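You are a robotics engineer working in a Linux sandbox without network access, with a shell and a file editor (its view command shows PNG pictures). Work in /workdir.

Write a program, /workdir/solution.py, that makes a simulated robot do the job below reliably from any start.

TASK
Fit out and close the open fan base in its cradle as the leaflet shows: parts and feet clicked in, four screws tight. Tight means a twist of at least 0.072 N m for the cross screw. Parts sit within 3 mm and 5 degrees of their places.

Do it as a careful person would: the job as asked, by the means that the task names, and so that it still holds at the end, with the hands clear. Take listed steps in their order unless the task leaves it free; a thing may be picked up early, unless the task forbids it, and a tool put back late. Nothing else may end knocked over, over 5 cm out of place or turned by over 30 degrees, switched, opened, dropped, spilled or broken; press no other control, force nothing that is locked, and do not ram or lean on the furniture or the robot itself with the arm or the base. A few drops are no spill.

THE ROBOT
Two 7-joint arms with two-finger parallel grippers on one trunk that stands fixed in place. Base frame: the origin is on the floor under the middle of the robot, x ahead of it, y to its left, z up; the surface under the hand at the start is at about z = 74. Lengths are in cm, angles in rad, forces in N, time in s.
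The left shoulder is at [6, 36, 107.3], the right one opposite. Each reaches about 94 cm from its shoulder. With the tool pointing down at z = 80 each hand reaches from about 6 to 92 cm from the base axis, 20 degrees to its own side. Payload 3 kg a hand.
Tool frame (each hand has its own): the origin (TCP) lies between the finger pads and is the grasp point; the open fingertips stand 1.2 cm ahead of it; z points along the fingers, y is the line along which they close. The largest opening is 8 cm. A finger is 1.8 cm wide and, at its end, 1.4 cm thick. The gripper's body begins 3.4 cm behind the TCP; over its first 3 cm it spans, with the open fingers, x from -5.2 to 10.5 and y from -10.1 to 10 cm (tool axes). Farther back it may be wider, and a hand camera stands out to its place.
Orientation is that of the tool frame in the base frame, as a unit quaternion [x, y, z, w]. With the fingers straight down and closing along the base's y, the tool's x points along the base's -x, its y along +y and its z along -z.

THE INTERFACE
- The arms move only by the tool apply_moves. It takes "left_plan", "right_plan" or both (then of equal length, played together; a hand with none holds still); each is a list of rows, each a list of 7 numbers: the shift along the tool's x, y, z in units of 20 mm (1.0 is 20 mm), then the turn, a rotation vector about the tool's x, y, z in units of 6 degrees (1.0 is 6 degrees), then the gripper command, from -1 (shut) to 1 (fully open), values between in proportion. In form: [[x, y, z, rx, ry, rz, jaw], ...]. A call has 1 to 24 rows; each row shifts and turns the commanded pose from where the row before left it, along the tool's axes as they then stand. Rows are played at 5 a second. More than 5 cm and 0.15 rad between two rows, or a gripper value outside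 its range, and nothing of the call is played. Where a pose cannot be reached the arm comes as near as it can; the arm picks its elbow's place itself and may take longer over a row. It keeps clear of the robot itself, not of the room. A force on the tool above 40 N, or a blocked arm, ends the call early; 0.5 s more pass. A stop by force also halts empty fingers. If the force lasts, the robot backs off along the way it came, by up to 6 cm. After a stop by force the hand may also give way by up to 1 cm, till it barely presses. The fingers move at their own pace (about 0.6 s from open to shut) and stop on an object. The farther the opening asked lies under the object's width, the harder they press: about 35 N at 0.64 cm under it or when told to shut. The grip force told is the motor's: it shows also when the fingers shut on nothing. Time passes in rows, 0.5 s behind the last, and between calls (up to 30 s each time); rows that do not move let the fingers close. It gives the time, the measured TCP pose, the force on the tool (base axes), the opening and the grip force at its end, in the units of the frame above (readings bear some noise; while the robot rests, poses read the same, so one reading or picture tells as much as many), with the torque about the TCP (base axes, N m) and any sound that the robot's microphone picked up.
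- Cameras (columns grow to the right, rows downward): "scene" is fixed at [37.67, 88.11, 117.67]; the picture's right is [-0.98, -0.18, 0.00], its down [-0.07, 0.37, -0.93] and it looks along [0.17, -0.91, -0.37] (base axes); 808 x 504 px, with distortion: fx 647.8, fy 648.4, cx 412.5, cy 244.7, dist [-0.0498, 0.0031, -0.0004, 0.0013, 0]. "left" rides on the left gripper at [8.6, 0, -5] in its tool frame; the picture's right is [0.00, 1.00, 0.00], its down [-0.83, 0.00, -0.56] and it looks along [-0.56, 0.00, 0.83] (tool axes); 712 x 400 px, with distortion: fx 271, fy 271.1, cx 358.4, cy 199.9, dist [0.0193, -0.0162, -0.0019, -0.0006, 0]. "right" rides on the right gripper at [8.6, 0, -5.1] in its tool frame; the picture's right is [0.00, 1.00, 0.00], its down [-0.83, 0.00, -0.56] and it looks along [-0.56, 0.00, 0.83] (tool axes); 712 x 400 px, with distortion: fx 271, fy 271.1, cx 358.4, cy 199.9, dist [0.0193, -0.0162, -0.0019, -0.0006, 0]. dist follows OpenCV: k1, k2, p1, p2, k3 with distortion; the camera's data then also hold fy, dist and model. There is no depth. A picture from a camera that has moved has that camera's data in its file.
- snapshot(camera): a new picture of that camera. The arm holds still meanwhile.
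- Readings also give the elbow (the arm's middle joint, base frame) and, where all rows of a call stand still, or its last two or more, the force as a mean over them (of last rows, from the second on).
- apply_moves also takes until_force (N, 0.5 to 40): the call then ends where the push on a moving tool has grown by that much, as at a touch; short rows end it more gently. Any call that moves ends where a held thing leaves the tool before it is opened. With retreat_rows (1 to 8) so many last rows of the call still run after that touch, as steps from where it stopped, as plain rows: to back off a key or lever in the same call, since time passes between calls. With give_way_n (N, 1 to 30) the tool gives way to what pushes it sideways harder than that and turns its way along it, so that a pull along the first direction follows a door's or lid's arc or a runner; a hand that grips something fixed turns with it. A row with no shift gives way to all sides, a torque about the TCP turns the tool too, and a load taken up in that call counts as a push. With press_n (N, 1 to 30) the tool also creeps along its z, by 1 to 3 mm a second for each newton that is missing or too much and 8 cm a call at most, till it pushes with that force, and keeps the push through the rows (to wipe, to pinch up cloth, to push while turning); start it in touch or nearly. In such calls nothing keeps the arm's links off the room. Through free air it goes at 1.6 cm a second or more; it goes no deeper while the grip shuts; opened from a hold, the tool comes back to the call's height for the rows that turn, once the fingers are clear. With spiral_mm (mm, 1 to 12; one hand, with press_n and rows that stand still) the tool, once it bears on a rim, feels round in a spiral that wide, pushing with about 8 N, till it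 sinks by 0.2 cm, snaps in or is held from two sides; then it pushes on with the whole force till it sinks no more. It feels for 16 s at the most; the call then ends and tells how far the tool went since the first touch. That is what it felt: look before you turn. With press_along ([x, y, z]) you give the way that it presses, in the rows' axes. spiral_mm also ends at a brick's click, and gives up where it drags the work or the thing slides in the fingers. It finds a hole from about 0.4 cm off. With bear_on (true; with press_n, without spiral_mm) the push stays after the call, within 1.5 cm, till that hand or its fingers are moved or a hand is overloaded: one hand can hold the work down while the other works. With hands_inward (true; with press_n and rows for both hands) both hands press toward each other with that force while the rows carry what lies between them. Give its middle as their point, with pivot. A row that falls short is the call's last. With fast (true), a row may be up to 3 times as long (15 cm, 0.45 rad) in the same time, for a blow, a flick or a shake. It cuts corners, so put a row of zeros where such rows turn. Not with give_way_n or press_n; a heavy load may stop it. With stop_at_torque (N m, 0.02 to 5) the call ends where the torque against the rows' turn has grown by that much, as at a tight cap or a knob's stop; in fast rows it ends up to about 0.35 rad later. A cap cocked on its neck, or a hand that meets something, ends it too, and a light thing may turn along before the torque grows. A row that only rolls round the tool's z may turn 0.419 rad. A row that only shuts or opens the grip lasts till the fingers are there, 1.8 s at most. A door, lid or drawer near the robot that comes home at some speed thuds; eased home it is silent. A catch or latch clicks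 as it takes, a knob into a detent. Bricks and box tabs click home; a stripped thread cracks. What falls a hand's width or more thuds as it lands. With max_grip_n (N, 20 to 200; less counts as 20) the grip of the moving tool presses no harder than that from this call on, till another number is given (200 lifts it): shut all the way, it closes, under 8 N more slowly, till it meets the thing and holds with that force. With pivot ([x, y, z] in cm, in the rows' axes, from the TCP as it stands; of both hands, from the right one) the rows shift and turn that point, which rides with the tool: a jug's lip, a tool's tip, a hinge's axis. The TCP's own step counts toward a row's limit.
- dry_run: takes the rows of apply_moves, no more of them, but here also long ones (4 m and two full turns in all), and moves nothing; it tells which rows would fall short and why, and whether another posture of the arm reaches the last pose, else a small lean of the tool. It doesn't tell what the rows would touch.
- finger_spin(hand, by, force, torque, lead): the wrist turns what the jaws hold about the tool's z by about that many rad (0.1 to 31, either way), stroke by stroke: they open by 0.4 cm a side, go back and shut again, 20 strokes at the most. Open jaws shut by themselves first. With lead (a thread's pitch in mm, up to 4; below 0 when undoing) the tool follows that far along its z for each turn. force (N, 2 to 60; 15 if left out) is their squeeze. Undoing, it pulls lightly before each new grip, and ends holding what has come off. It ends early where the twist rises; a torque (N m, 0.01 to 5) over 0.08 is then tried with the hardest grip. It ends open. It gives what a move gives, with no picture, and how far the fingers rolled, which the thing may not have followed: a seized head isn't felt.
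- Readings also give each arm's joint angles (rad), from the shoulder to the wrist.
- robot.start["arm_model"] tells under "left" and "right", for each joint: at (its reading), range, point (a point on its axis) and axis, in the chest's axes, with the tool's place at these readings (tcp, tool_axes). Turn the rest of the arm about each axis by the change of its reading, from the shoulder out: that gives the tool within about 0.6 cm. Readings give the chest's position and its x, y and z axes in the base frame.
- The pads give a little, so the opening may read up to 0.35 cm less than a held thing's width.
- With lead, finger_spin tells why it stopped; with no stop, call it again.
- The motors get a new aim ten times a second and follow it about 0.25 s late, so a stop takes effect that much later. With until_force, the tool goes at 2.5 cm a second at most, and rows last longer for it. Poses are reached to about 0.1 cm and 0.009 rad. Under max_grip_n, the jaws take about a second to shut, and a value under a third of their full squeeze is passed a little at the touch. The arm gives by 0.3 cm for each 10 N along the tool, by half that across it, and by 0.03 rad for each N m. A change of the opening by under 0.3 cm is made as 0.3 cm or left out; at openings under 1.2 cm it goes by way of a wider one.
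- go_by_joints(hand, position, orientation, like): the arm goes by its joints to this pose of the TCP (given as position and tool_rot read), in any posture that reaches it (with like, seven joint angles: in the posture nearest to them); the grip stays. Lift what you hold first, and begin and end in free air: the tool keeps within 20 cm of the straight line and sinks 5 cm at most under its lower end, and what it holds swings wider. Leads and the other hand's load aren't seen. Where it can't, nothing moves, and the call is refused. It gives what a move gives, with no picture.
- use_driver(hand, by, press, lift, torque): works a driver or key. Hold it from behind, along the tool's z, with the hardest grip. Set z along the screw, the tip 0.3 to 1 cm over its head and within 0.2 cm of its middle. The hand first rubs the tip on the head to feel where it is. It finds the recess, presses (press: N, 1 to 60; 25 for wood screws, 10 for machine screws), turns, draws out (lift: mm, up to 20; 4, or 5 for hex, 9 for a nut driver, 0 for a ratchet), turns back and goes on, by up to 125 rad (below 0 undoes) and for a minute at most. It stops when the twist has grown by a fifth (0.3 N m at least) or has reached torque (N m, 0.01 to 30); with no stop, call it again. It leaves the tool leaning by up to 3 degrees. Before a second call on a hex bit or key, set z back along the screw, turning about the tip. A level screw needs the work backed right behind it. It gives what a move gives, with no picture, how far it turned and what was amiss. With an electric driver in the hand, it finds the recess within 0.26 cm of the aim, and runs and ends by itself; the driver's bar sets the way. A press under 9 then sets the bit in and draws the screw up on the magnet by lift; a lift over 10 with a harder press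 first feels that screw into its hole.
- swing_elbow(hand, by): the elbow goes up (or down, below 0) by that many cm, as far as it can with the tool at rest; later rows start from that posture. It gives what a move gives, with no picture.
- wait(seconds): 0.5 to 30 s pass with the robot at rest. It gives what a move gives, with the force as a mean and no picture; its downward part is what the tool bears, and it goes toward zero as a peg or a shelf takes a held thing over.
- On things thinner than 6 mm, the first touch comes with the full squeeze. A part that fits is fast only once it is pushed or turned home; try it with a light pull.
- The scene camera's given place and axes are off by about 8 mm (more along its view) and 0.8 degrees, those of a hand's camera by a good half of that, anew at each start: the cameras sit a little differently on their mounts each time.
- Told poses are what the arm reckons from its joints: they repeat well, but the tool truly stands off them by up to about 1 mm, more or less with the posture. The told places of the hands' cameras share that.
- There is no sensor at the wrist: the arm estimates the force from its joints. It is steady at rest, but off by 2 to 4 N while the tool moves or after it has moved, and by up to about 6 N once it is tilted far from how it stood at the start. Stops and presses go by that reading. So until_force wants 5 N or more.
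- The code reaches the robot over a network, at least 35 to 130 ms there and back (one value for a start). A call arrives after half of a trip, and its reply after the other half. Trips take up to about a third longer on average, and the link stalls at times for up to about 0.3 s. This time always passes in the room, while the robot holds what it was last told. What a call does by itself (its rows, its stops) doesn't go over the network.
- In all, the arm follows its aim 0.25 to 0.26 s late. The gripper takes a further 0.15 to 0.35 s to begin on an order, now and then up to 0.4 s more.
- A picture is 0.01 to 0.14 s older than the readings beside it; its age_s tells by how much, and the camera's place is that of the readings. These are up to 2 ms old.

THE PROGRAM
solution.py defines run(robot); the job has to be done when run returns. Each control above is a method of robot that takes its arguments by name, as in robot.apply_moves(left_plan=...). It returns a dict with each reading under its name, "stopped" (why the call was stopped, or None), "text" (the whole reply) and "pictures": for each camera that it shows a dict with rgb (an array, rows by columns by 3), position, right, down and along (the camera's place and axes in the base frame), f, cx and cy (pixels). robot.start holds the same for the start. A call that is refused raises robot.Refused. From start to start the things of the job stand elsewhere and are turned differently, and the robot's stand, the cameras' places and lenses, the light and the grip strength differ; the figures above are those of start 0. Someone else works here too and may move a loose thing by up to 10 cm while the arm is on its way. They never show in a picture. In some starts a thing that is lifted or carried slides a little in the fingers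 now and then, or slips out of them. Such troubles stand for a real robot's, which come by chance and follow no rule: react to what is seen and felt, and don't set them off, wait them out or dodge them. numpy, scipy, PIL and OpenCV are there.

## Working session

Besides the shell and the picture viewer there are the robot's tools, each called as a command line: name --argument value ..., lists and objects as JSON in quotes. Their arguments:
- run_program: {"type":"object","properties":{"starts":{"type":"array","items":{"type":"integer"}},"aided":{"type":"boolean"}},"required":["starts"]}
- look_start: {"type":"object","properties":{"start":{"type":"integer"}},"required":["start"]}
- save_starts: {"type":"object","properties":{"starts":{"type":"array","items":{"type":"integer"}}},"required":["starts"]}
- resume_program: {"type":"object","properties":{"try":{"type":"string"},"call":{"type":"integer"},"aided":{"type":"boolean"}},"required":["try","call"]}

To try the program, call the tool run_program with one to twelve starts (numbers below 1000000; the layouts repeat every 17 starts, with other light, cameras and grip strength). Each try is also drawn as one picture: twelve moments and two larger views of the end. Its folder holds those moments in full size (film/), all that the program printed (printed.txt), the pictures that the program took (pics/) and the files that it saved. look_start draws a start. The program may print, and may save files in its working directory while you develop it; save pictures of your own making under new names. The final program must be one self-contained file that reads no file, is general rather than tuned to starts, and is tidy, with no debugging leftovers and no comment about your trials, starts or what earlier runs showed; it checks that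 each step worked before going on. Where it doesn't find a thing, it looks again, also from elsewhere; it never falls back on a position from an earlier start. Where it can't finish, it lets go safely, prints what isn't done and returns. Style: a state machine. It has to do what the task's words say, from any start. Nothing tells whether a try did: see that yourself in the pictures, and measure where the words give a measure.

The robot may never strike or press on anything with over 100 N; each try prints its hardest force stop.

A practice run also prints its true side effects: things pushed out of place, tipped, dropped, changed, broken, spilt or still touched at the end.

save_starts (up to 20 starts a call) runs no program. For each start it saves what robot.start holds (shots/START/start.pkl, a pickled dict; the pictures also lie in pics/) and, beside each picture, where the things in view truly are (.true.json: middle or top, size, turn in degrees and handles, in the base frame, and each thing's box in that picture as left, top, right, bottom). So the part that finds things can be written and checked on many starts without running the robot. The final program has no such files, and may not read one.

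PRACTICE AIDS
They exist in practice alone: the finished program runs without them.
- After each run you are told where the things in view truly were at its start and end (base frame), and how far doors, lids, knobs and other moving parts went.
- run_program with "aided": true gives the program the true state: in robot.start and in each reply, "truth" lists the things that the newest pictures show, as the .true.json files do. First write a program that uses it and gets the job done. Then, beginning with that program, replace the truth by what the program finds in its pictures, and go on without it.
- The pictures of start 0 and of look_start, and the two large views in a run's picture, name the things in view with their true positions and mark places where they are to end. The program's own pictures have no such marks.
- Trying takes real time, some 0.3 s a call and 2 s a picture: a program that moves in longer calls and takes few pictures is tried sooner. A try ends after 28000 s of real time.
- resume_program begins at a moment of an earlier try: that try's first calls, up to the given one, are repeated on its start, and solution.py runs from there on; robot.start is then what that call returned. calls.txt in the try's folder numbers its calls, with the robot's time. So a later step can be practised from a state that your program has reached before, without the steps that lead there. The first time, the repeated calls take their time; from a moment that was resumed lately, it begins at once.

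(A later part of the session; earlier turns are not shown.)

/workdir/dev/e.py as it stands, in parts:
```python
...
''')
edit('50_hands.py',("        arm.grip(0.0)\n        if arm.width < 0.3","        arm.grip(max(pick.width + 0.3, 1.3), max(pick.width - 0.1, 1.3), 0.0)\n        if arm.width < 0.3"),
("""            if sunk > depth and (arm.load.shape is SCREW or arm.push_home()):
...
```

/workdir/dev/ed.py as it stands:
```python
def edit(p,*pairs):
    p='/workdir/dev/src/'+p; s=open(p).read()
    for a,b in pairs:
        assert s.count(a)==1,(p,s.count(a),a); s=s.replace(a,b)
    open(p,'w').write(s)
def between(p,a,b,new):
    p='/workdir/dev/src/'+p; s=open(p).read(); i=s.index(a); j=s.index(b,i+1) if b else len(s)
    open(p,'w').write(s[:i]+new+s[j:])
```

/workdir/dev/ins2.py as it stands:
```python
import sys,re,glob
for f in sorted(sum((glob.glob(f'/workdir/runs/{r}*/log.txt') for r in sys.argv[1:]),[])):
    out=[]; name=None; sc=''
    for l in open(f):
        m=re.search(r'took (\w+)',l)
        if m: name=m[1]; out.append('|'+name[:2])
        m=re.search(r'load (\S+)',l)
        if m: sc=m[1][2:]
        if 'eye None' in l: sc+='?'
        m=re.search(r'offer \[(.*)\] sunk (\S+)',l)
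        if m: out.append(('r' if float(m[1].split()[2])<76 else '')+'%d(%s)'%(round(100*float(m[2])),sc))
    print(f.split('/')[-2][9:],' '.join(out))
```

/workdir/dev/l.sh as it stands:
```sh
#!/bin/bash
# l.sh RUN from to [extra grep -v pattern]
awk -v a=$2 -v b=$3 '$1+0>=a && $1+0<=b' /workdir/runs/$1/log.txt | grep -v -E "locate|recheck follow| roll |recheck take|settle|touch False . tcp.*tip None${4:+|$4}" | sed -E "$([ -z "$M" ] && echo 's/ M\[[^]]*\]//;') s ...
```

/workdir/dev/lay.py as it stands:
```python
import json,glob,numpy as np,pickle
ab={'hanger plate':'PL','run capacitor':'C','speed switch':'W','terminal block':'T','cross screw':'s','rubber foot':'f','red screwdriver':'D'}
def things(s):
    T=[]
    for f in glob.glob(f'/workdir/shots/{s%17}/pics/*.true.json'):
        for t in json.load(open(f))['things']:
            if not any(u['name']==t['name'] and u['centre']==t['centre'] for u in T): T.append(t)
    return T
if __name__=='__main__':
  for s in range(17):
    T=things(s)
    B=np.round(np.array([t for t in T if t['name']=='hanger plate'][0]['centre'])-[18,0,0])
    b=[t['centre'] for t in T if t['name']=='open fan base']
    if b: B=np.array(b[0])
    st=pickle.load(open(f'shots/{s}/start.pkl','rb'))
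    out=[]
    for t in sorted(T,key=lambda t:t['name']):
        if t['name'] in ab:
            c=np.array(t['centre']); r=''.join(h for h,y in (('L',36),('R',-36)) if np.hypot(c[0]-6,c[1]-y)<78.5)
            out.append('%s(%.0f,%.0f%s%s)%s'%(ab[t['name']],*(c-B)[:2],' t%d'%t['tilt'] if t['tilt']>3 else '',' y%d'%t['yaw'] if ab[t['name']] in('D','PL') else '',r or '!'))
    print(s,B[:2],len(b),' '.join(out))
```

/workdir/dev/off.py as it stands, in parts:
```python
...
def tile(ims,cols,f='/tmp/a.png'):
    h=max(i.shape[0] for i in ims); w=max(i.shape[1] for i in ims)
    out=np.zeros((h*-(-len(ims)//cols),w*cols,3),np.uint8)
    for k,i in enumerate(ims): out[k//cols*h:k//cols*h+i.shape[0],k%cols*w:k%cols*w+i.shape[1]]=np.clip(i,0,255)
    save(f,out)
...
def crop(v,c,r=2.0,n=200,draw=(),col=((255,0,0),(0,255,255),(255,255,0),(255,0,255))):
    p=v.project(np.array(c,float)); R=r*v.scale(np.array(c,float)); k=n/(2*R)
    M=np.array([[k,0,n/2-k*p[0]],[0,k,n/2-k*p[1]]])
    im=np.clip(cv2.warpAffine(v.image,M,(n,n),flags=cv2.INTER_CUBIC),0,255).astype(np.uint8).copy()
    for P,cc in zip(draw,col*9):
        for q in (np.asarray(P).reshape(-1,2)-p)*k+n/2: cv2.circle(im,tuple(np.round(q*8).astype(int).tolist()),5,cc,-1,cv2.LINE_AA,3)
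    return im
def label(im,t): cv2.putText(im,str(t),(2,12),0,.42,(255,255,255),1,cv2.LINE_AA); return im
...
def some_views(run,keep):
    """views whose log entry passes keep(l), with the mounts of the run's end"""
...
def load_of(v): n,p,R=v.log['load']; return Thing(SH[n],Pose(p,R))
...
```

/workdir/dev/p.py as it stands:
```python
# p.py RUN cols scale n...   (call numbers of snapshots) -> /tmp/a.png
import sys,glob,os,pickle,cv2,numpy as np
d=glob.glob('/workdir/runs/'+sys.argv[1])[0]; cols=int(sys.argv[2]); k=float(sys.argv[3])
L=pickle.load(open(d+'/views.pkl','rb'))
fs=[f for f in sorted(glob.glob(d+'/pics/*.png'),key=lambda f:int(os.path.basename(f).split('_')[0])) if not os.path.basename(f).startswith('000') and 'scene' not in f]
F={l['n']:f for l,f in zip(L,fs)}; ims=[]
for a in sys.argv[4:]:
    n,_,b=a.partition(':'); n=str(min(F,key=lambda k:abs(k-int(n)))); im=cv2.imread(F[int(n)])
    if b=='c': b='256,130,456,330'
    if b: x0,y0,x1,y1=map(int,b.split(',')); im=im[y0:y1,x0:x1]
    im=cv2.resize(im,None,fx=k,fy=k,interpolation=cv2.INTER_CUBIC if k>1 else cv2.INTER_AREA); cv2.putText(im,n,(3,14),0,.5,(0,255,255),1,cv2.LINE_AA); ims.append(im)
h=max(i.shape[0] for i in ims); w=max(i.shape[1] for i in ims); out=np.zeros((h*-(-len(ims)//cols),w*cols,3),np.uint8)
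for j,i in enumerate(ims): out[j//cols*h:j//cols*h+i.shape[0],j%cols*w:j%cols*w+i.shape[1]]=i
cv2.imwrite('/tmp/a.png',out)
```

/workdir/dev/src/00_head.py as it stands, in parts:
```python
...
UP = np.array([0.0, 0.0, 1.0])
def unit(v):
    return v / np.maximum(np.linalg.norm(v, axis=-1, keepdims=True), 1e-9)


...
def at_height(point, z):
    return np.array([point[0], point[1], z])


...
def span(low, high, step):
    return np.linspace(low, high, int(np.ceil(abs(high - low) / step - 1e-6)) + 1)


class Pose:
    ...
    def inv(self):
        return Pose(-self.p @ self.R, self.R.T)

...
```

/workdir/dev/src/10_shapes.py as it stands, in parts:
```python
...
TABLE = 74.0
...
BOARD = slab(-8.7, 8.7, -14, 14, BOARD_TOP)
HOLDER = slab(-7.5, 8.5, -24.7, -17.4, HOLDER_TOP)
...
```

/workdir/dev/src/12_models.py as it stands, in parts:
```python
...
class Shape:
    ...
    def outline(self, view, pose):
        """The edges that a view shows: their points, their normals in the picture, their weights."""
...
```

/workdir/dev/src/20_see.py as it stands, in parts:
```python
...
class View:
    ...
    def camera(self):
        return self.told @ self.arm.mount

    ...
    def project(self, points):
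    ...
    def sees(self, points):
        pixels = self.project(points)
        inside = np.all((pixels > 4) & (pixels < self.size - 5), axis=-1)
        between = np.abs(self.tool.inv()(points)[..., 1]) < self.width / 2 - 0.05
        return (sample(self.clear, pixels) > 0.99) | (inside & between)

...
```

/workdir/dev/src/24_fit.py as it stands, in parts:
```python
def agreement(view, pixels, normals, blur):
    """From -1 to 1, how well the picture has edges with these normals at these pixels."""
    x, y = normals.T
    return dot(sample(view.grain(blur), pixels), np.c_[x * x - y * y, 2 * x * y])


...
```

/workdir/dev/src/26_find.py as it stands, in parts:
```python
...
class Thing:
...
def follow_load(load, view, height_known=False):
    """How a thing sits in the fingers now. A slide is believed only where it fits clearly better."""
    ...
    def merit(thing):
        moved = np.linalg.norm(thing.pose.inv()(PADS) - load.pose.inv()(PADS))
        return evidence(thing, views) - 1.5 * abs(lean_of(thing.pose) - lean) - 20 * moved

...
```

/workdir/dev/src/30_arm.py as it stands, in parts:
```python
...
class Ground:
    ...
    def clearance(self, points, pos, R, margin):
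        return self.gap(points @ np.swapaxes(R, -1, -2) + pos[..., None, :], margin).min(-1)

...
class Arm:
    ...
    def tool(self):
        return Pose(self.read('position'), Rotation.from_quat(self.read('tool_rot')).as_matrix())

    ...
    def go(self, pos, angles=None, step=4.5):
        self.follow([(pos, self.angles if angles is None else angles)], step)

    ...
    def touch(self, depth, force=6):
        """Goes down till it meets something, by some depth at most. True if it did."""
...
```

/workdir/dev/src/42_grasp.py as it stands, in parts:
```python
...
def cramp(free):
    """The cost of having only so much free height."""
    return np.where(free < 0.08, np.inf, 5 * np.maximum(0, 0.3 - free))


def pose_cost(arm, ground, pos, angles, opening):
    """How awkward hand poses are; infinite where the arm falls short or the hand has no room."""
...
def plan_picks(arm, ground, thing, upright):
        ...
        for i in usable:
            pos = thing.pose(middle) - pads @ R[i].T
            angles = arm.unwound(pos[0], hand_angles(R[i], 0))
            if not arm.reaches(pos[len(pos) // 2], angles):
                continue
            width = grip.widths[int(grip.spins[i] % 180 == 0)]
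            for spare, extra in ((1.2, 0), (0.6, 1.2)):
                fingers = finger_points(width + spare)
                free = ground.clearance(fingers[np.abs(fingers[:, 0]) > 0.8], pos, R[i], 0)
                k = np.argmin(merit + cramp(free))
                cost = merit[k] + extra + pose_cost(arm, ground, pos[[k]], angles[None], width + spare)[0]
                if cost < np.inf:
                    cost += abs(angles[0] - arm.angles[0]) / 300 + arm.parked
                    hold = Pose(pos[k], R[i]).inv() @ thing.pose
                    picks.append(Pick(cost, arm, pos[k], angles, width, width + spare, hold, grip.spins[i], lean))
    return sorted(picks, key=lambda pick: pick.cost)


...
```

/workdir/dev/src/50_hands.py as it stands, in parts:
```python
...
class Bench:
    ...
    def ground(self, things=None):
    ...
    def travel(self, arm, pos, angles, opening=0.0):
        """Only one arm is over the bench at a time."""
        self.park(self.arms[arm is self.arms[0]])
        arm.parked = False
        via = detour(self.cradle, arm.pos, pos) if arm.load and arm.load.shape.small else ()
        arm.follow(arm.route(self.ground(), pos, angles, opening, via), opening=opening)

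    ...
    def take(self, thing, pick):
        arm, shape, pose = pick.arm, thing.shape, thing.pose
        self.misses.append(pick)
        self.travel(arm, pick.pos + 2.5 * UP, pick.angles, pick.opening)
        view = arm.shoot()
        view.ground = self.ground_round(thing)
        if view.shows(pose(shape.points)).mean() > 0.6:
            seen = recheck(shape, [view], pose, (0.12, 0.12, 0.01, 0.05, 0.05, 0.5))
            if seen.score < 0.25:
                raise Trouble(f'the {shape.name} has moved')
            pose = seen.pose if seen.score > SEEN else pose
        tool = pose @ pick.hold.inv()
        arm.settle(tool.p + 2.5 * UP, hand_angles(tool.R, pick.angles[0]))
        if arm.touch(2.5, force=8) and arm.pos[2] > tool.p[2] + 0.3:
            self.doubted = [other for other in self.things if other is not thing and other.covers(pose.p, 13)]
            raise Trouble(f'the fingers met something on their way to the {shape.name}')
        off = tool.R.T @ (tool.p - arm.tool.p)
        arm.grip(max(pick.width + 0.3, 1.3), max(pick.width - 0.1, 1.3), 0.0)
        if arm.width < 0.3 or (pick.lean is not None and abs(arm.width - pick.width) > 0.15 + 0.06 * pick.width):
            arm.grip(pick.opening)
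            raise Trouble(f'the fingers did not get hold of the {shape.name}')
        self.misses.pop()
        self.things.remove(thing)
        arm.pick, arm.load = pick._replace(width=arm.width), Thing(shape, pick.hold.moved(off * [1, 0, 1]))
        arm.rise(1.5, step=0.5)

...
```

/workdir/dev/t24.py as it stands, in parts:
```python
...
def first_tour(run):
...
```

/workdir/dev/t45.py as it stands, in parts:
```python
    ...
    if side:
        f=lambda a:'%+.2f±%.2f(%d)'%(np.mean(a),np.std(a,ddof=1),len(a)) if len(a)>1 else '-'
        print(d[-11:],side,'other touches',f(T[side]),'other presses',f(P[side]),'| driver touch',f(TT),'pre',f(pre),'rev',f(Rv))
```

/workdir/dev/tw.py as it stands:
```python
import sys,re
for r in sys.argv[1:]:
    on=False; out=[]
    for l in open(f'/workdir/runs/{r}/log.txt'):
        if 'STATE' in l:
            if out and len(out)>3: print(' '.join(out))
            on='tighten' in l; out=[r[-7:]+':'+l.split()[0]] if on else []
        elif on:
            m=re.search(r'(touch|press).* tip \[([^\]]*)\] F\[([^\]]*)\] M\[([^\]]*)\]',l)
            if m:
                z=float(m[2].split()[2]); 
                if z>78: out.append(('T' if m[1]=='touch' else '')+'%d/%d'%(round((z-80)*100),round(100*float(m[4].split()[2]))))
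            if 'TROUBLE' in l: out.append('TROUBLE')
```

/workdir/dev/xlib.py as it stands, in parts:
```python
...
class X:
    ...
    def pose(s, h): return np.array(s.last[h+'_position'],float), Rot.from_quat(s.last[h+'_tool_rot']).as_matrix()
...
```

```bash
cd /workdir/dev; python ins2.py 034 | cut -c1-600; python tw.py 034_start{57,59,61,63,65,69} | cut -c1-300; for s in 59 63; do grep -n -B6 -A6 '!.*force' ../runs/034_start$s/log.txt | cut -c1-220; done
```

```text
57 |ca 70(87) |sw 70(61) |te 62(64) |fo |pl 22(83) |sc -5(39) 2(09) 2(13) -2(11) 0(10) 3(06) -1(20) -2(17) 1(18) 0(22) r1(16) r-18(42) r-3(44) r-2(65) r65(57) |sc 75(43) |sc 10(53) 14(49) 73(47) |sc 73(42) |sc 68(63) |sc |fo 37(69) |fo 38(69) |fo 37(73)
59 |ca 71(87) |sw |sw 68(69) |te 62(78) |sc r69(43) |pl 20(90) |sc 76(71) |sc 74(50) |sc 74(61) |sc 13(58) 72(55) |sc |fo 35(68) |fo 38(67) |fo 38(76)
61 |ca 69(89) |sw 68(69) |te 63(71) |fo |pl 20(86) |sc 74(65) |sc 71(69) |sc 71(72) |sc |sc |sc r32(68) |sc 74(74) |sc |fo 36(64) |fo 11(69) 37(70) |fo 36(53)
63 |ca |ca 70(73) |sw |sw 56(58) |te 59(78) |fo |fo |pl 25(79) |sc |sc 28(71) 69(71) |sc 75(68) |sc 19(71) 74(73) |sc 71(77) |sc |fo 37(71) |fo |fo 38(65) |fo |fo |fo 2(64) 2(64) 14(59)
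65 |ca 64(74) |sw 74(70) |te 61(75) |fo |sc r73(66) |pl 40(88) |sc 73(71) |sc 75(64) |sc 71(61) |sc 71(63) |sc |fo 38(66) |fo 14(62) 6(55) 2(64) 30(60) 4(61) 29(64) 2(61) 30(61) 1(63) 30(62) |fo 38(62) |fo 5(55) 4(58) 2(55) 23(58) 32(57) 20(58) 31(56) 1(56) 0(58) -3(60) |fo |fo 3(60) 6(62) 37(67)
69 |ca 67(82) |sw 71(68) |te 63(62) |fo |sc r70(43) |sc r61(55) |pl 25(85) |sc 73(71) |sc 74(70) |sc 72(72) |sc 72(71) |sc |fo 35(69) |fo |fo 9(73) -1(73) 14(72) |fo |fo 4(69) 4(63) 34(66)
start57:774 T36/28 36/7 34/8 30/1 26/13 26/33 24/34 26/32 25/45 25/43 25/18
start57:793 T29/24 27/21 25/15 20/17 20/16 20/39 20/39 20/44 19/21
start57:809 T40/33 30/26 31/35 32/33 31/29 31/31 30/47 30/51 30/11
start57:825 T38/18 37/20 36/39 36/43 37/38 37/9
start59:608 T24/10 23/3 22/-7 23/1 25/-1 24/1 24/0 22/1 12/-1 13/11 14/17 14/12 14/22 12/28 12/8
start59:629 T23/10 23/9 21/-7 20/-14 21/0 21/8 24/-1 21/9 20/2 17/-13 12/-3 12/12 11/31 11/29 12/1
start59:651 T24/9 24/0 22/0 18/5 14/1 14/-1 15/3 15/15 14/26 12/35 15/-7
start59:669 T19/11 16/6 17/13 18/22 17/35 16/26 18/2
start61:626 T57/6 48/12 48/-2 47/18 48/27 46/28 50/5
start61:640 T77/12 76/12 77/14 77/4 78/8 77/1 71/-10 72/5 73/12 71/6 59/17 57/2 57/6 49/-3 49/7 49/24 46/34 45/40 48/11
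start61:666 T62/13 59/16 57/5 51/13 51/3 51/11 50/22 50/21 51/18 52/38 52/43 52/17
start61:685 T57/6 56/2 56/10 56/10 56/9 56/6 56/0 53/4 47/6 47/2 48/26 48/28 48/49 46/9
start63:704 T40/40 37/20 38/16 38/31 38/21 36/14 37/21 38/17 38/14 29/25 28/31 28/28 30/36 27/36 29/36 29/61 29/3
start63:729 T40/30 40/18 41/10 41/14 41/14 42/10 39/21 32/15 31/19 31/42 33/45 32/34 34/8
start63:749 T34/17 36/11 36/22 34/16 35/1 35/8 32/17 35/8 35/33 35/32 37/6 37/14 33/26 27/17 25/26 26/29 25/45 26/45 24/23
start63:775 T25/23 28/21 25/26 25/34 25/35 25/43 25/8
start65:573 T13/-1 13/8 12/-7 11/3 11/-6 11/-8 10/4 12/13 11/-1 0/4 0/3 0/21 -2/28 -2/18 -1/10
start65:596 T9/6 8/16 9/30 6/7 6/23 7/14 5/49 7/3
start65:611 T8/-10 7/11 5/-13 6/8 4/-3 -3/6 -4/18 -2/13 -3/8 -3/29 -3/32 -5/45 -4/2
start65:631 T37/5 36/-13 35/16 34/-16 35/9 35/1 36/-7 35/-2 34/11 34/-3 35/-5 35/0 34/-2 33/-6 34/-9 34/11 33/2 33/1 34/-2 34/-3 33/13 33/-3 32/17 29/2 30/-11 30/9 33/-19 33/3 30/-7 34/-9 30/4 -6/3 -9/19 -10/-16 -10/3 TROUBLE
start65:674 T20/-12 19/0 20/14 20/10 19/0 19/9 18/-3 19/3 19/1 18/-6 13/-8 8/9 8/20 8/9 8/19 7/28 7/48 9/10
start69:587 T35/31 33/30 32/34 32/24 32/19 31/25 31/29 31/28 32/41 32/6 32/7 29/15 22/21 22/29 22/34 24/40 21/37 24/46 24/32 24/66 24/34
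start69:616 T41/37 30/24 31/36 30/14 21/39 21/14 21/29 21/26 21/33 20/52 20/56 21/36
start69:635 T25/60 25/24 26/23 24/34 25/26 26/24 24/11 14/17 17/18 17/25 16/18 16/41 15/52 17/68 15/41
start69:657 T37/26 36/21 33/12 32/14 34/36 33/2 33/30 34/38 35/20 33/18 32/13 23/21 24/39 24/22 24/41 23/45 23/35 25/67 24/23
143-293 t500   roll r tcp [ 66.11 -13.38  81.23] tip None F[ 0.6 -0.8 -0.5] M[ 0.22  0.15 -0.06] w0.80
144-297 t510   roll r tcp [ 66.14 -13.41  81.21] tip None F[0.1 0.4 0. ] M[-0.05  0.08  0.05] w0.78
145-301 t518   roll r tcp [ 66.09 -13.4   81.23] tip None F[ 0.1 -2.8  1.2] M[ 0.21 -0.14  0.05] w0.78
146-305 t527   roll r tcp [ 66.12 -13.43  81.22] tip None F[-0.8 -1.1 -0.9] M[ 0.06  0.01 -0.01] w0.78
147-309 t536   roll r tcp [ 66.14 -13.42  81.23] tip None F[ 1.  -0.7  0.3] M[-0.03  0.14 -0.05] w0.78
148-313 t546   roll r tcp [ 66.08 -13.44  81.23] tip None F[ 0.6 -0.4  0.1] M[0.07 0.1  0.  ] w0.78
149:314 t546   ! [] stopped in row 1 (right hand): the force on the tool passed its limit at 40 N (the readings are from after the stop); the commanded pose is now the measured one
150-317 t555   roll r tcp [ 66.12 -13.48  81.2 ] tip None F[ 1.2 -0.2  1.5] M[ 0.02 -0.08  0.05] w0.72
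151-321 t564   roll r tcp [ 66.11 -13.62  81.16] tip None F[ 0.5 -3.   0.1] M[ 0.05  0.02 -0.03] w0.75
152-325 t573   roll r tcp [ 66.08 -13.55  81.17] tip None F[ 0.2 -2.7 -0.5] M[-0.06  0.01 -0.09] w0.78
153-330 t581   touch True r tcp [ 66.12 -13.42  81.44] tip None F[ 0.7 -0.5  1.4] M[0.03 0.14 0.18] w0.00
154-331 t582 STATE set_screw cpu 58
155-337 t588   locate [333, 335, 337] 0.65
238-512 t859   locate [508, 510, 512] 0.77
239-512 t859  inspect screw True [ 68.43 -12.49  74.78] r[-2.3  0.   0. ] tilt 0
240-512 t859  plan fill_hole r cost 13.9 lean 0 spin 180 pick [ 68.73 -12.5   76.11] [178.  -0.   0.] open 2.0 hold [-0.3   0.    1.33] -> [ 61.2 -13.2  79.1] [-45.   0.   0.] tilt 0
241-514 t864   recheck take [514] screw 0.75 d [-0.04 -0.04  0.  ] [ 68.38 -12.53  74.78] r[-2.3  0.   0. ]
242-517 t867   settle [ 68.68 -12.54  78.64] err [-0.   -0.    0.03] [177.7   0.   -0. ]
243-518 t871   touch False r tcp [ 68.69 -12.51  76.45] tip None F[-0.9 -0.8  6.1] M[-0.05  0.05  0.36] w1.94
244:519 t872   ! [] stopped in row 3 (right hand): the force on the tool passed its limit at 40 N (the readings are from after the stop); the commanded pose is now the measured one
245-520 t874  took screw 0.72 [-0.31  0.    1.67] z[0. 0.]
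246-523 t884   touch True r tcp [ 61.02 -10.45  82.31] tip [ 61.23 -10.68  79.85] F[-0.5  2.  -0.1] M[-0.44 -0.13  0.29] w0.72
247-525 t884   recheck follow_load [525] screw 0.71 d [ 0.06 -0.01  0.  ] [ 0.37 -0.02 -1.76] r[-180.     0.1    1.3]
248-525 t884   load 0.71 [-0.31  0.    1.76] z[0. 0.] -> [-0.37 -0.01  1.76] z[-0.   1.1] 
249-527 t886  base [527] 3 [59.08 -3.88] -2.2
250-527 t886   spot 527 eye [ 0.   -0.03  0.  ]
```

```bash
cd /workdir/dev; ./l.sh 034_start63 465 520 "grep -v -E locate|settle" | cut -c1-230 | tail -32; python p.py 034_start63 2 1.0 514 508
```

```text
465 STATE set_screw cpu 74
471 inspect screw True [68.46 -12.49 74.8] r[0.3 0. 0.] tilt 0
471 plan fill_hole r cost 5.5 lean 0 spin 180 pick [68.66 -12.49 76.13] [180. -0. 0.] open 2.0 hold [-0.2 0. 1.33] -> [61.2 -13.2 79.1] [-45. 0. 0.] tilt 0
479 touch True r tcp [68.59 -12.52 76.46] tip None F[-0.1 1. -0.1] w1.99
479 TROUBLE the fingers met something on their way to the screw ['r tcp [68.59 -12.52 76.46] tip None F[-0.1 1. -0.1] w1.99']
480 STATE set_screw cpu 78
486 inspect screw True [68.43 -12.51 74.78] r[-0.6 0. 0.] tilt 0
486 plan fill_hole r cost 7.9 lean 0 spin 180 pick [68.73 -12.51 76.11] [179. -0. 0.] open 2.0 hold [-0.3 0. 1.33] -> [61.2 -13.2 79.1] [-45. 0. 0.] tilt 0
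491 touch True r tcp [68.62 -12.46 76.46] tip None F[-1.1 2. 0.8] w1.97
491 TROUBLE the fingers met something on their way to the screw ['r tcp [68.62 -12.46 76.46] tip None F[-1.1 2. 0.8] w1.97']
492 STATE set_screw cpu 81
498 inspect screw True [68.41 -12.5 74.78] r[2.2 0. 0.] tilt 0
498 plan fill_hole r cost 11.0 lean 0 spin 180 pick [68.81 -12.49 76.1] [182. -0. 0.] open 2.0 hold [-0.4 0. 1.33] -> [61.2 -13.2 79.1] [-45. 0. 0.] tilt 0
505 touch True r tcp [68.69 -12.47 76.43] tip None F[0.1 1.8 -0.6] w2.02
505 TROUBLE the fingers met something on their way to the screw ['r tcp [68.69 -12.47 76.43] tip None F[0.1 1.8 -0.6] w2.02']
506 STATE set_screw cpu 84
512 inspect screw True [68.43 -12.49 74.78] r[-2.3 0. 0.] tilt 0
512 plan fill_hole r cost 13.9 lean 0 spin 180 pick [68.73 -12.5 76.11] [178. -0. 0.] open 2.0 hold [-0.3 0. 1.33] -> [61.2 -13.2 79.1] [-45. 0. 0.] tilt 0
519 ! [] stopped in row 3 (right hand): the force on the tool passed its limit at 40 N (the readings are from after the stop); the commanded pose is now the measured one
520 took screw 0.72 [-0.31 0. 1.67] z[0. 0.]
```

View /tmp/a.png

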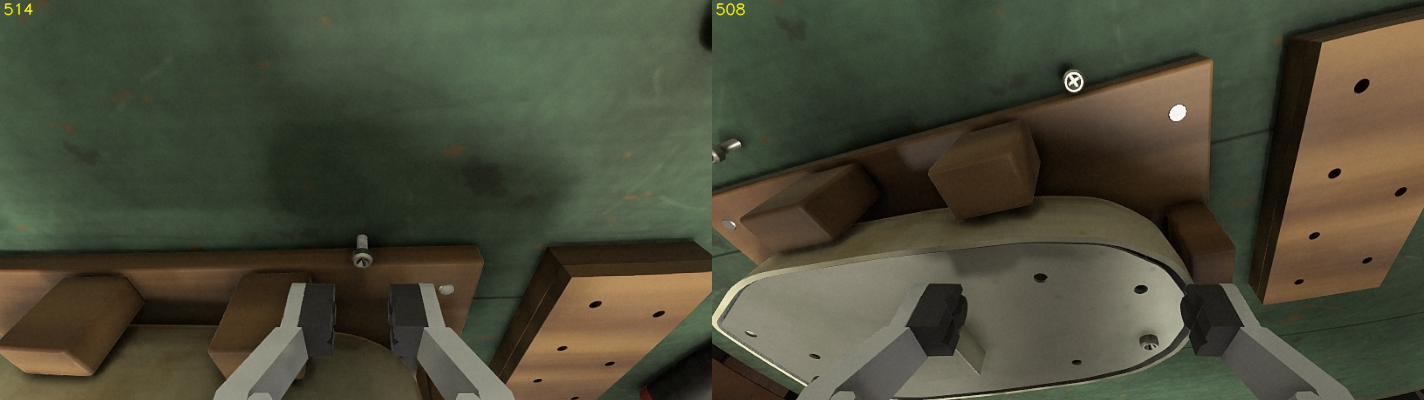

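```bash
cd /workdir/dev; cat > t51.py <<'E'
from t24 import *
ims=[]
for run in ('034_start63','034_start59'):
  J,V=first_tour(run); print(J.cradle.p,J.cradle.yaw,[a.cradle.p for a in J.arms])
  for name,P in(('board',BOARD),('holder',HOLDER)):
    for k in range(4):
        a,b=P[k],P[(k+1)%4]; nrm=unit(np.cross(b-a,UP)); pts=np.linspace(a,b,40)[2:-2]; ds=span(-.6,.6,.02); out=[]
        for z in (a[2],TABLE):
            sc=np.zeros(len(ds))
            for v in V:
                front=(J.cradle.inv()(v.camera.p)-a)@nrm>0
                if front!=(z==TABLE): continue
                for i,d in enumerate(ds):
                    q=pts+d*nrm; q[:,2]=z; q=J.cradle(q); px=v.project(q); t=unit(px[-1]-px[0]); ok=v.sees(q)
                    sc[i]+=agreement(v,px,np.tile([t[1],-t[0]],(len(px),1)),0)@ok
            w=np.maximum(sc-.7*sc.max(),0); out.append('%.2f(%d)'%((w@ds)/(w.sum()+1e-9),sc.max()))
        print(name,nrm,'top/bottom',out)
E
ulimit -v 3000000; timeout 400 python t51.py
```

```text
[58.89 -4.14  0.  ] -0.16277699710146634 [array([58.89, -4.14,  0.  ]), array([59.05, -4.01,  0.  ])]
board [ 0. -1.  0.] top/bottom ['-0.08(102)', '-0.05(103)']
board [1. 0. 0.] top/bottom ['0.02(119)', '0.02(61)']
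board [ 0.  1. -0.] top/bottom ['-0.06(139)', '0.00(0)']
board [-1.  0.  0.] top/bottom ['-0.02(54)', '-0.04(136)']
holder [ 0. -1.  0.] top/bottom ['-0.18(215)', '0.00(0)']
holder [1. 0. 0.] top/bottom ['-0.01(271)', '-0.04(51)']
holder [ 0.  1. -0.] top/bottom ['0.00(0)', '0.02(283)']
holder [-1.  0.  0.] top/bottom ['-0.03(132)', '-0.06(132)']
[64.01 -4.02  0.  ] 0.032050284170516384 [array([64.01, -4.02,  0.  ]), array([64.  , -4.02,  0.  ])]
board [ 0. -1.  0.] top/bottom ['-0.07(100)', '-0.03(104)']
board [1. 0. 0.] top/bottom ['0.03(121)', '0.12(67)']
board [ 0.  1. -0.] top/bottom ['-0.04(148)', '0.00(0)']
board [-1.  0.  0.] top/bottom ['0.01(62)', '-0.08(139)']
holder [ 0. -1.  0.] top/bottom ['-0.17(228)', '0.00(0)']
holder [1. 0. 0.] top/bottom ['-0.00(274)', '0.02(53)']
holder [ 0.  1. -0.] top/bottom ['0.00(0)', '0.05(280)']
holder [-1.  0.  0.] top/bottom ['-0.02(133)', '-0.08(137)']
```

```bash
cd /workdir/dev; python - <<'E'
import sys; sys.path.insert(0,'/workdir/dev')
from ed import *
edit('50_hands.py',("""        arm.parked = False
        via =""","""        arm.parked, self.cradle = False, arm.cradle or self.cradle
        via ="""),
("""        if arm.touch(2.5, force=8) and arm.pos[2] > tool.p[2] + 0.3:
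""","""        arm.touch(2.5, force=8)
        if arm.tool.p[2] > tool.p[2] + 0.3:
"""),
("""        off = tool.R.T @ (tool.p - arm.tool.p)
""","""        if arm.tool.p[2] > tool.p[2] + 0.15:
            arm.go(at_height(arm.pos, arm.tool.p[2] + 0.05))
        off = tool.R.T @ (tool.p - arm.tool.p)
"""))
edit('42_grasp.py',("""                free = ground.clearance(fingers[np.abs(fingers[:, 0]) > 0.8], pos, R[i], 0)
                k = np.argmin(merit + cramp(free))
                cost = merit[k] + extra + pose_cost(arm, ground, pos[[k]], angles[None], width + spare)[0]
                if cost < np.inf:
                    cost += abs(""","""                fingers = fingers[np.abs(fingers[:, 0]) > 0.8]
                grazes = ground.clearance(fingers[fingers[:, 2] > 1] * [1.2, 1, 1], pos, R[i], 0) < 0.08
                k = np.argmin(merit + grazes + cramp(ground.clearance(fingers, pos, R[i], 0)))
                cost = merit[k] + grazes[k] + pose_cost(arm, ground, pos[[k]], angles[None], width + spare)[0]
                if cost < np.inf:
                    cost += extra + abs("""))
E
grep -n STATE ../runs/034_start57/log.txt | sed -n 9,16p;  ./l.sh 034_start57 215 400 "grep -v -E locate|settle|recheck|base|spot" | cut -c1-200 | head -24
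```

```text
80:164 t271 STATE fit_plate cpu 46
81:164 t271 STATE make_room cpu 46
91:186 t314 STATE fit_plate cpu 49
106:219 t366 STATE set_screw cpu 52
195:350 t512 STATE put_back cpu 59
232:411 t577 STATE set_screw cpu 59
248:439 t617 STATE run_down cpu 64
264:491 t718 STATE set_screw cpu 64
219 STATE set_screw cpu 52
225 inspect screw True [45.5 -13.83 74.81] r[3. 0. 0.] tilt 0
225 plan fill_hole r cost 3.2 lean -3 spin 0 pick [45.15 -13.84 76.21] [3. -3. 0.] open 2.0 hold [-0.43 0. 1.37] -> [61.1 -18.4 79.1] [-60. -3. 0.] tilt 0
233 took screw 0.80 [-0.34 0. 1.36] z[3. 0.]
235 touch True r tcp [60.95 -15.69 81.98] tip [61.09 -15.93 79.8] F[0. 0.8 0.4] w0.80
237 load 0.39 [-0.34 -0. 1.41] z[3. 0.] -> [-0.9 -0.17 1.43] z[-8.8 10.2] SLID
242 touch True r tcp [60.59 -17.62 81.89] tip [61.19 -18.54 79.8] F[0.9 0.7 0.5] w0.80
242 offer [61.19 -18.5 79.75] sunk -0.05
245 touch True r tcp [60.57 -14.99 81.9] tip [61.18 -15.92 79.81] F[0.6 -1.1 0.6] w0.80
247 load 0.09 [-0.89 -0.18 1.5] z[-8.8 10.2] -> [-0.9 -0.27 1.48] z[-8.8 10.2] 
254 touch True r tcp [60.59 -17.5 81.89] tip [61.12 -18.48 79.73] F[-2.1 -1.5 1.8] w0.80
254 offer [61.18 -18.49 79.75] sunk 0.02
257 touch True r tcp [60.67 -15.01 81.91] tip [61.21 -15.99 79.76] F[-0.2 0.9 0.4] w0.80
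259 load 0.13 [-0.9 -0.27 1.49] z[-8.8 10.2] -> [-0.93 -0.29 1.49] z[-8.8 10.4] 
266 touch True r tcp [60.68 -17.61 81.9] tip [61.21 -18.61 79.73] F[0.3 -0.3 1.4] w0.80
266 offer [61.15 -18.49 79.75] sunk 0.02
269 touch True r tcp [60.53 -14.97 81.89] tip [61.06 -15.98 79.72] F[0.1 -0.4 1.5] w0.80
271 load 0.11 [-0.93 -0.28 1.47] z[-8.8 10.4] -> [-0.95 -0.28 1.47] z[-8.8 10.8] 
278 touch True r tcp [60.52 -17.3 81.9] tip [61.08 -18.32 79.77] F[0.2 -1. 1.7] w0.80
278 offer [61.14 -18.45 79.75] sunk -0.02
281 touch True r tcp [60.64 -14.92 81.89] tip [61.19 -15.94 79.76] F[-0.5 1.1 1.7] w0.80
283 load 0.10 [-0.95 -0.28 1.47] z[-8.8 10.8] -> [-0.97 -0.29 1.47] z[-8.8 10.7] 
290 touch True r tcp [60.74 -17.42 81.89] tip [61.29 -18.47 79.75] F[0.3 -1.1 2.] w0.80
290 offer [61.16 -18.46 79.75] sunk -0.00
```

```bash
cd /workdir/dev; ./l.sh 034_start57 340 411 "grep -E load|offer" | cut -c1-200; cat > t52.py <<'E'
import sys; sys.path.insert(0,'/workdir/dev')
from off import *
run=sys.argv[1]; ns=list(map(int,sys.argv[2:])); V=some_views(run,lambda l:l['n'] in ns); ims=[]; raw=[]
for n,v in V.items():
    L=load_of(v); F=follow_load(L,v,True); c=v.tool([-.3,0,1.6]); print(n,F.score,F.pose.p,F.pose.R[:,2])
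    ims.append(label(crop(v,c,1.6,320,[v.project(t.shape.outline(v,v.tool@t.pose)[0]) for t in(L,F)]),n)); raw.append(crop(v,c,1.6,320))
tile(raw+ims,len(ims))
E
python t52.py 034_start57 237 247 259 271
```

```text
341 load 0.22 [-0.95 -0.36 1.49] z[-8.8 5.] -> [-0.95 -0.36 1.49] z[-8.8 4.5] 
343 base [343] 4 [59.26 -8.99] -0.4
343 spot 343 eye [0.01 -0.04 0.]
348 touch True r tcp [60.79 -17.06 81.9] tip [61.15 -18.2 79.75] F[0.2 -1.1 0.9] w0.80
349 TROUBLE the screw did not go into its hole ['r tcp [60.74 -17.09 83.43] tip [61.09 -18.23 81.28] F[0.2 -0.6 -0.7] w0.80']
350 STATE put_back cpu 59
350 plan plan_racking r cost 3.0 lean -3 spin 0 pick [45.15 -13.84 76.21] [3. -3. 0.] open 2.0 hold [-0.43 0. 1.37] -> [57.6 -28.2 75.7] [0. -3. 0.] tilt 0
352 touch True r tcp [55.86 -29.43 78.] tip [57.03 -29.7 75.85] F[0.9 -0.8 2.6] w0.80
354 load 0.16 [-0.96 -0.35 1.43] z[-8.8 4.5] -> [-0.99 -0.3 1.43] z[-8.8 6.] 
356 spot 356 hole [0.07 0.09 0.]
361 touch True r tcp [56.37 -28.09 78.01] tip [57.55 -28.27 75.91] F[-0.6 1.2 2.] w0.80
364 touch True r tcp [55.79 -29.54 78.01] tip [57. -29.7 75.93] F[-0.2 0.2 1.4] w0.80
366 load 0.42 [-0.98 -0.3 1.44] z[-8.8 6.] -> [-0.1 -0.27 1.13] z[-0.9 12.1] SLID
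368 spot 368 hole [0.04 0.11 0.]
373 touch True r tcp [57.38 -28.27 78.06] tip [57.51 -28.29 76.1] F[-0.2 -0.1 2.9] w0.80
376 touch True r tcp [56.88 -29.64 78.06] tip [56.99 -29.68 76.1] F[1.3 -0.3 1.8] w0.80
378 load 0.44 [-0.1 -0.31 1.31] z[-0.9 12.1] -> [-0.4 -0.22 1.31] z[2.1 12.] SLID
380 spot 380 hole [0.06 0.11 0.]
385 touch True r tcp [57.42 -28.34 78.09] tip [57.78 -28.3 75.95] F[0.9 0.1 1.1] w0.80
388 touch True r tcp [56.6 -29.77 78.09] tip [56.96 -29.72 75.95] F[1.6 1. 3.] w0.80
390 load 0.65 [-0.4 -0.23 1.34] z[2.1 12.] -> [-0.41 0.02 1.35] z[6. -5.2] SLID
392 spot 392 hole [0.03 0.03 0.]
397 touch True r tcp [57.12 -28.29 78.12] tip [57.41 -28.41 75.94] F[-0.5 0.5 0.3] w0.80
400 touch True r tcp [54.92 -27.3 78.12] tip [55.18 -27.42 75.94] F[-0.2 -0.4 -0.1] w0.80
402 load 0.57 [-0.42 0.02 1.37] z[6. -5.2] -> [-0.46 0.01 1.36] z[6. -6.5] 
404 spot 404 hole [0.03 0.04 0.]
409 touch True r tcp [57.3 -28.04 77.47] tip [57.61 -28.17 75.27] F[-0.8 -1. 2.5] w0.80
411 STATE set_screw cpu 59
237 0.3887434340939276 [-0.9  -0.17  1.43] [-0.15  0.18 -0.97]
247 0.08518139347434632 [-0.9  -0.27  1.48] [-0.15  0.18 -0.97]
259 0.13434655873694432 [-0.93 -0.29  1.49] [-0.15  0.18 -0.97]
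271 0.11146824566492262 [-0.95 -0.28  1.47] [-0.15  0.19 -0.97]
```

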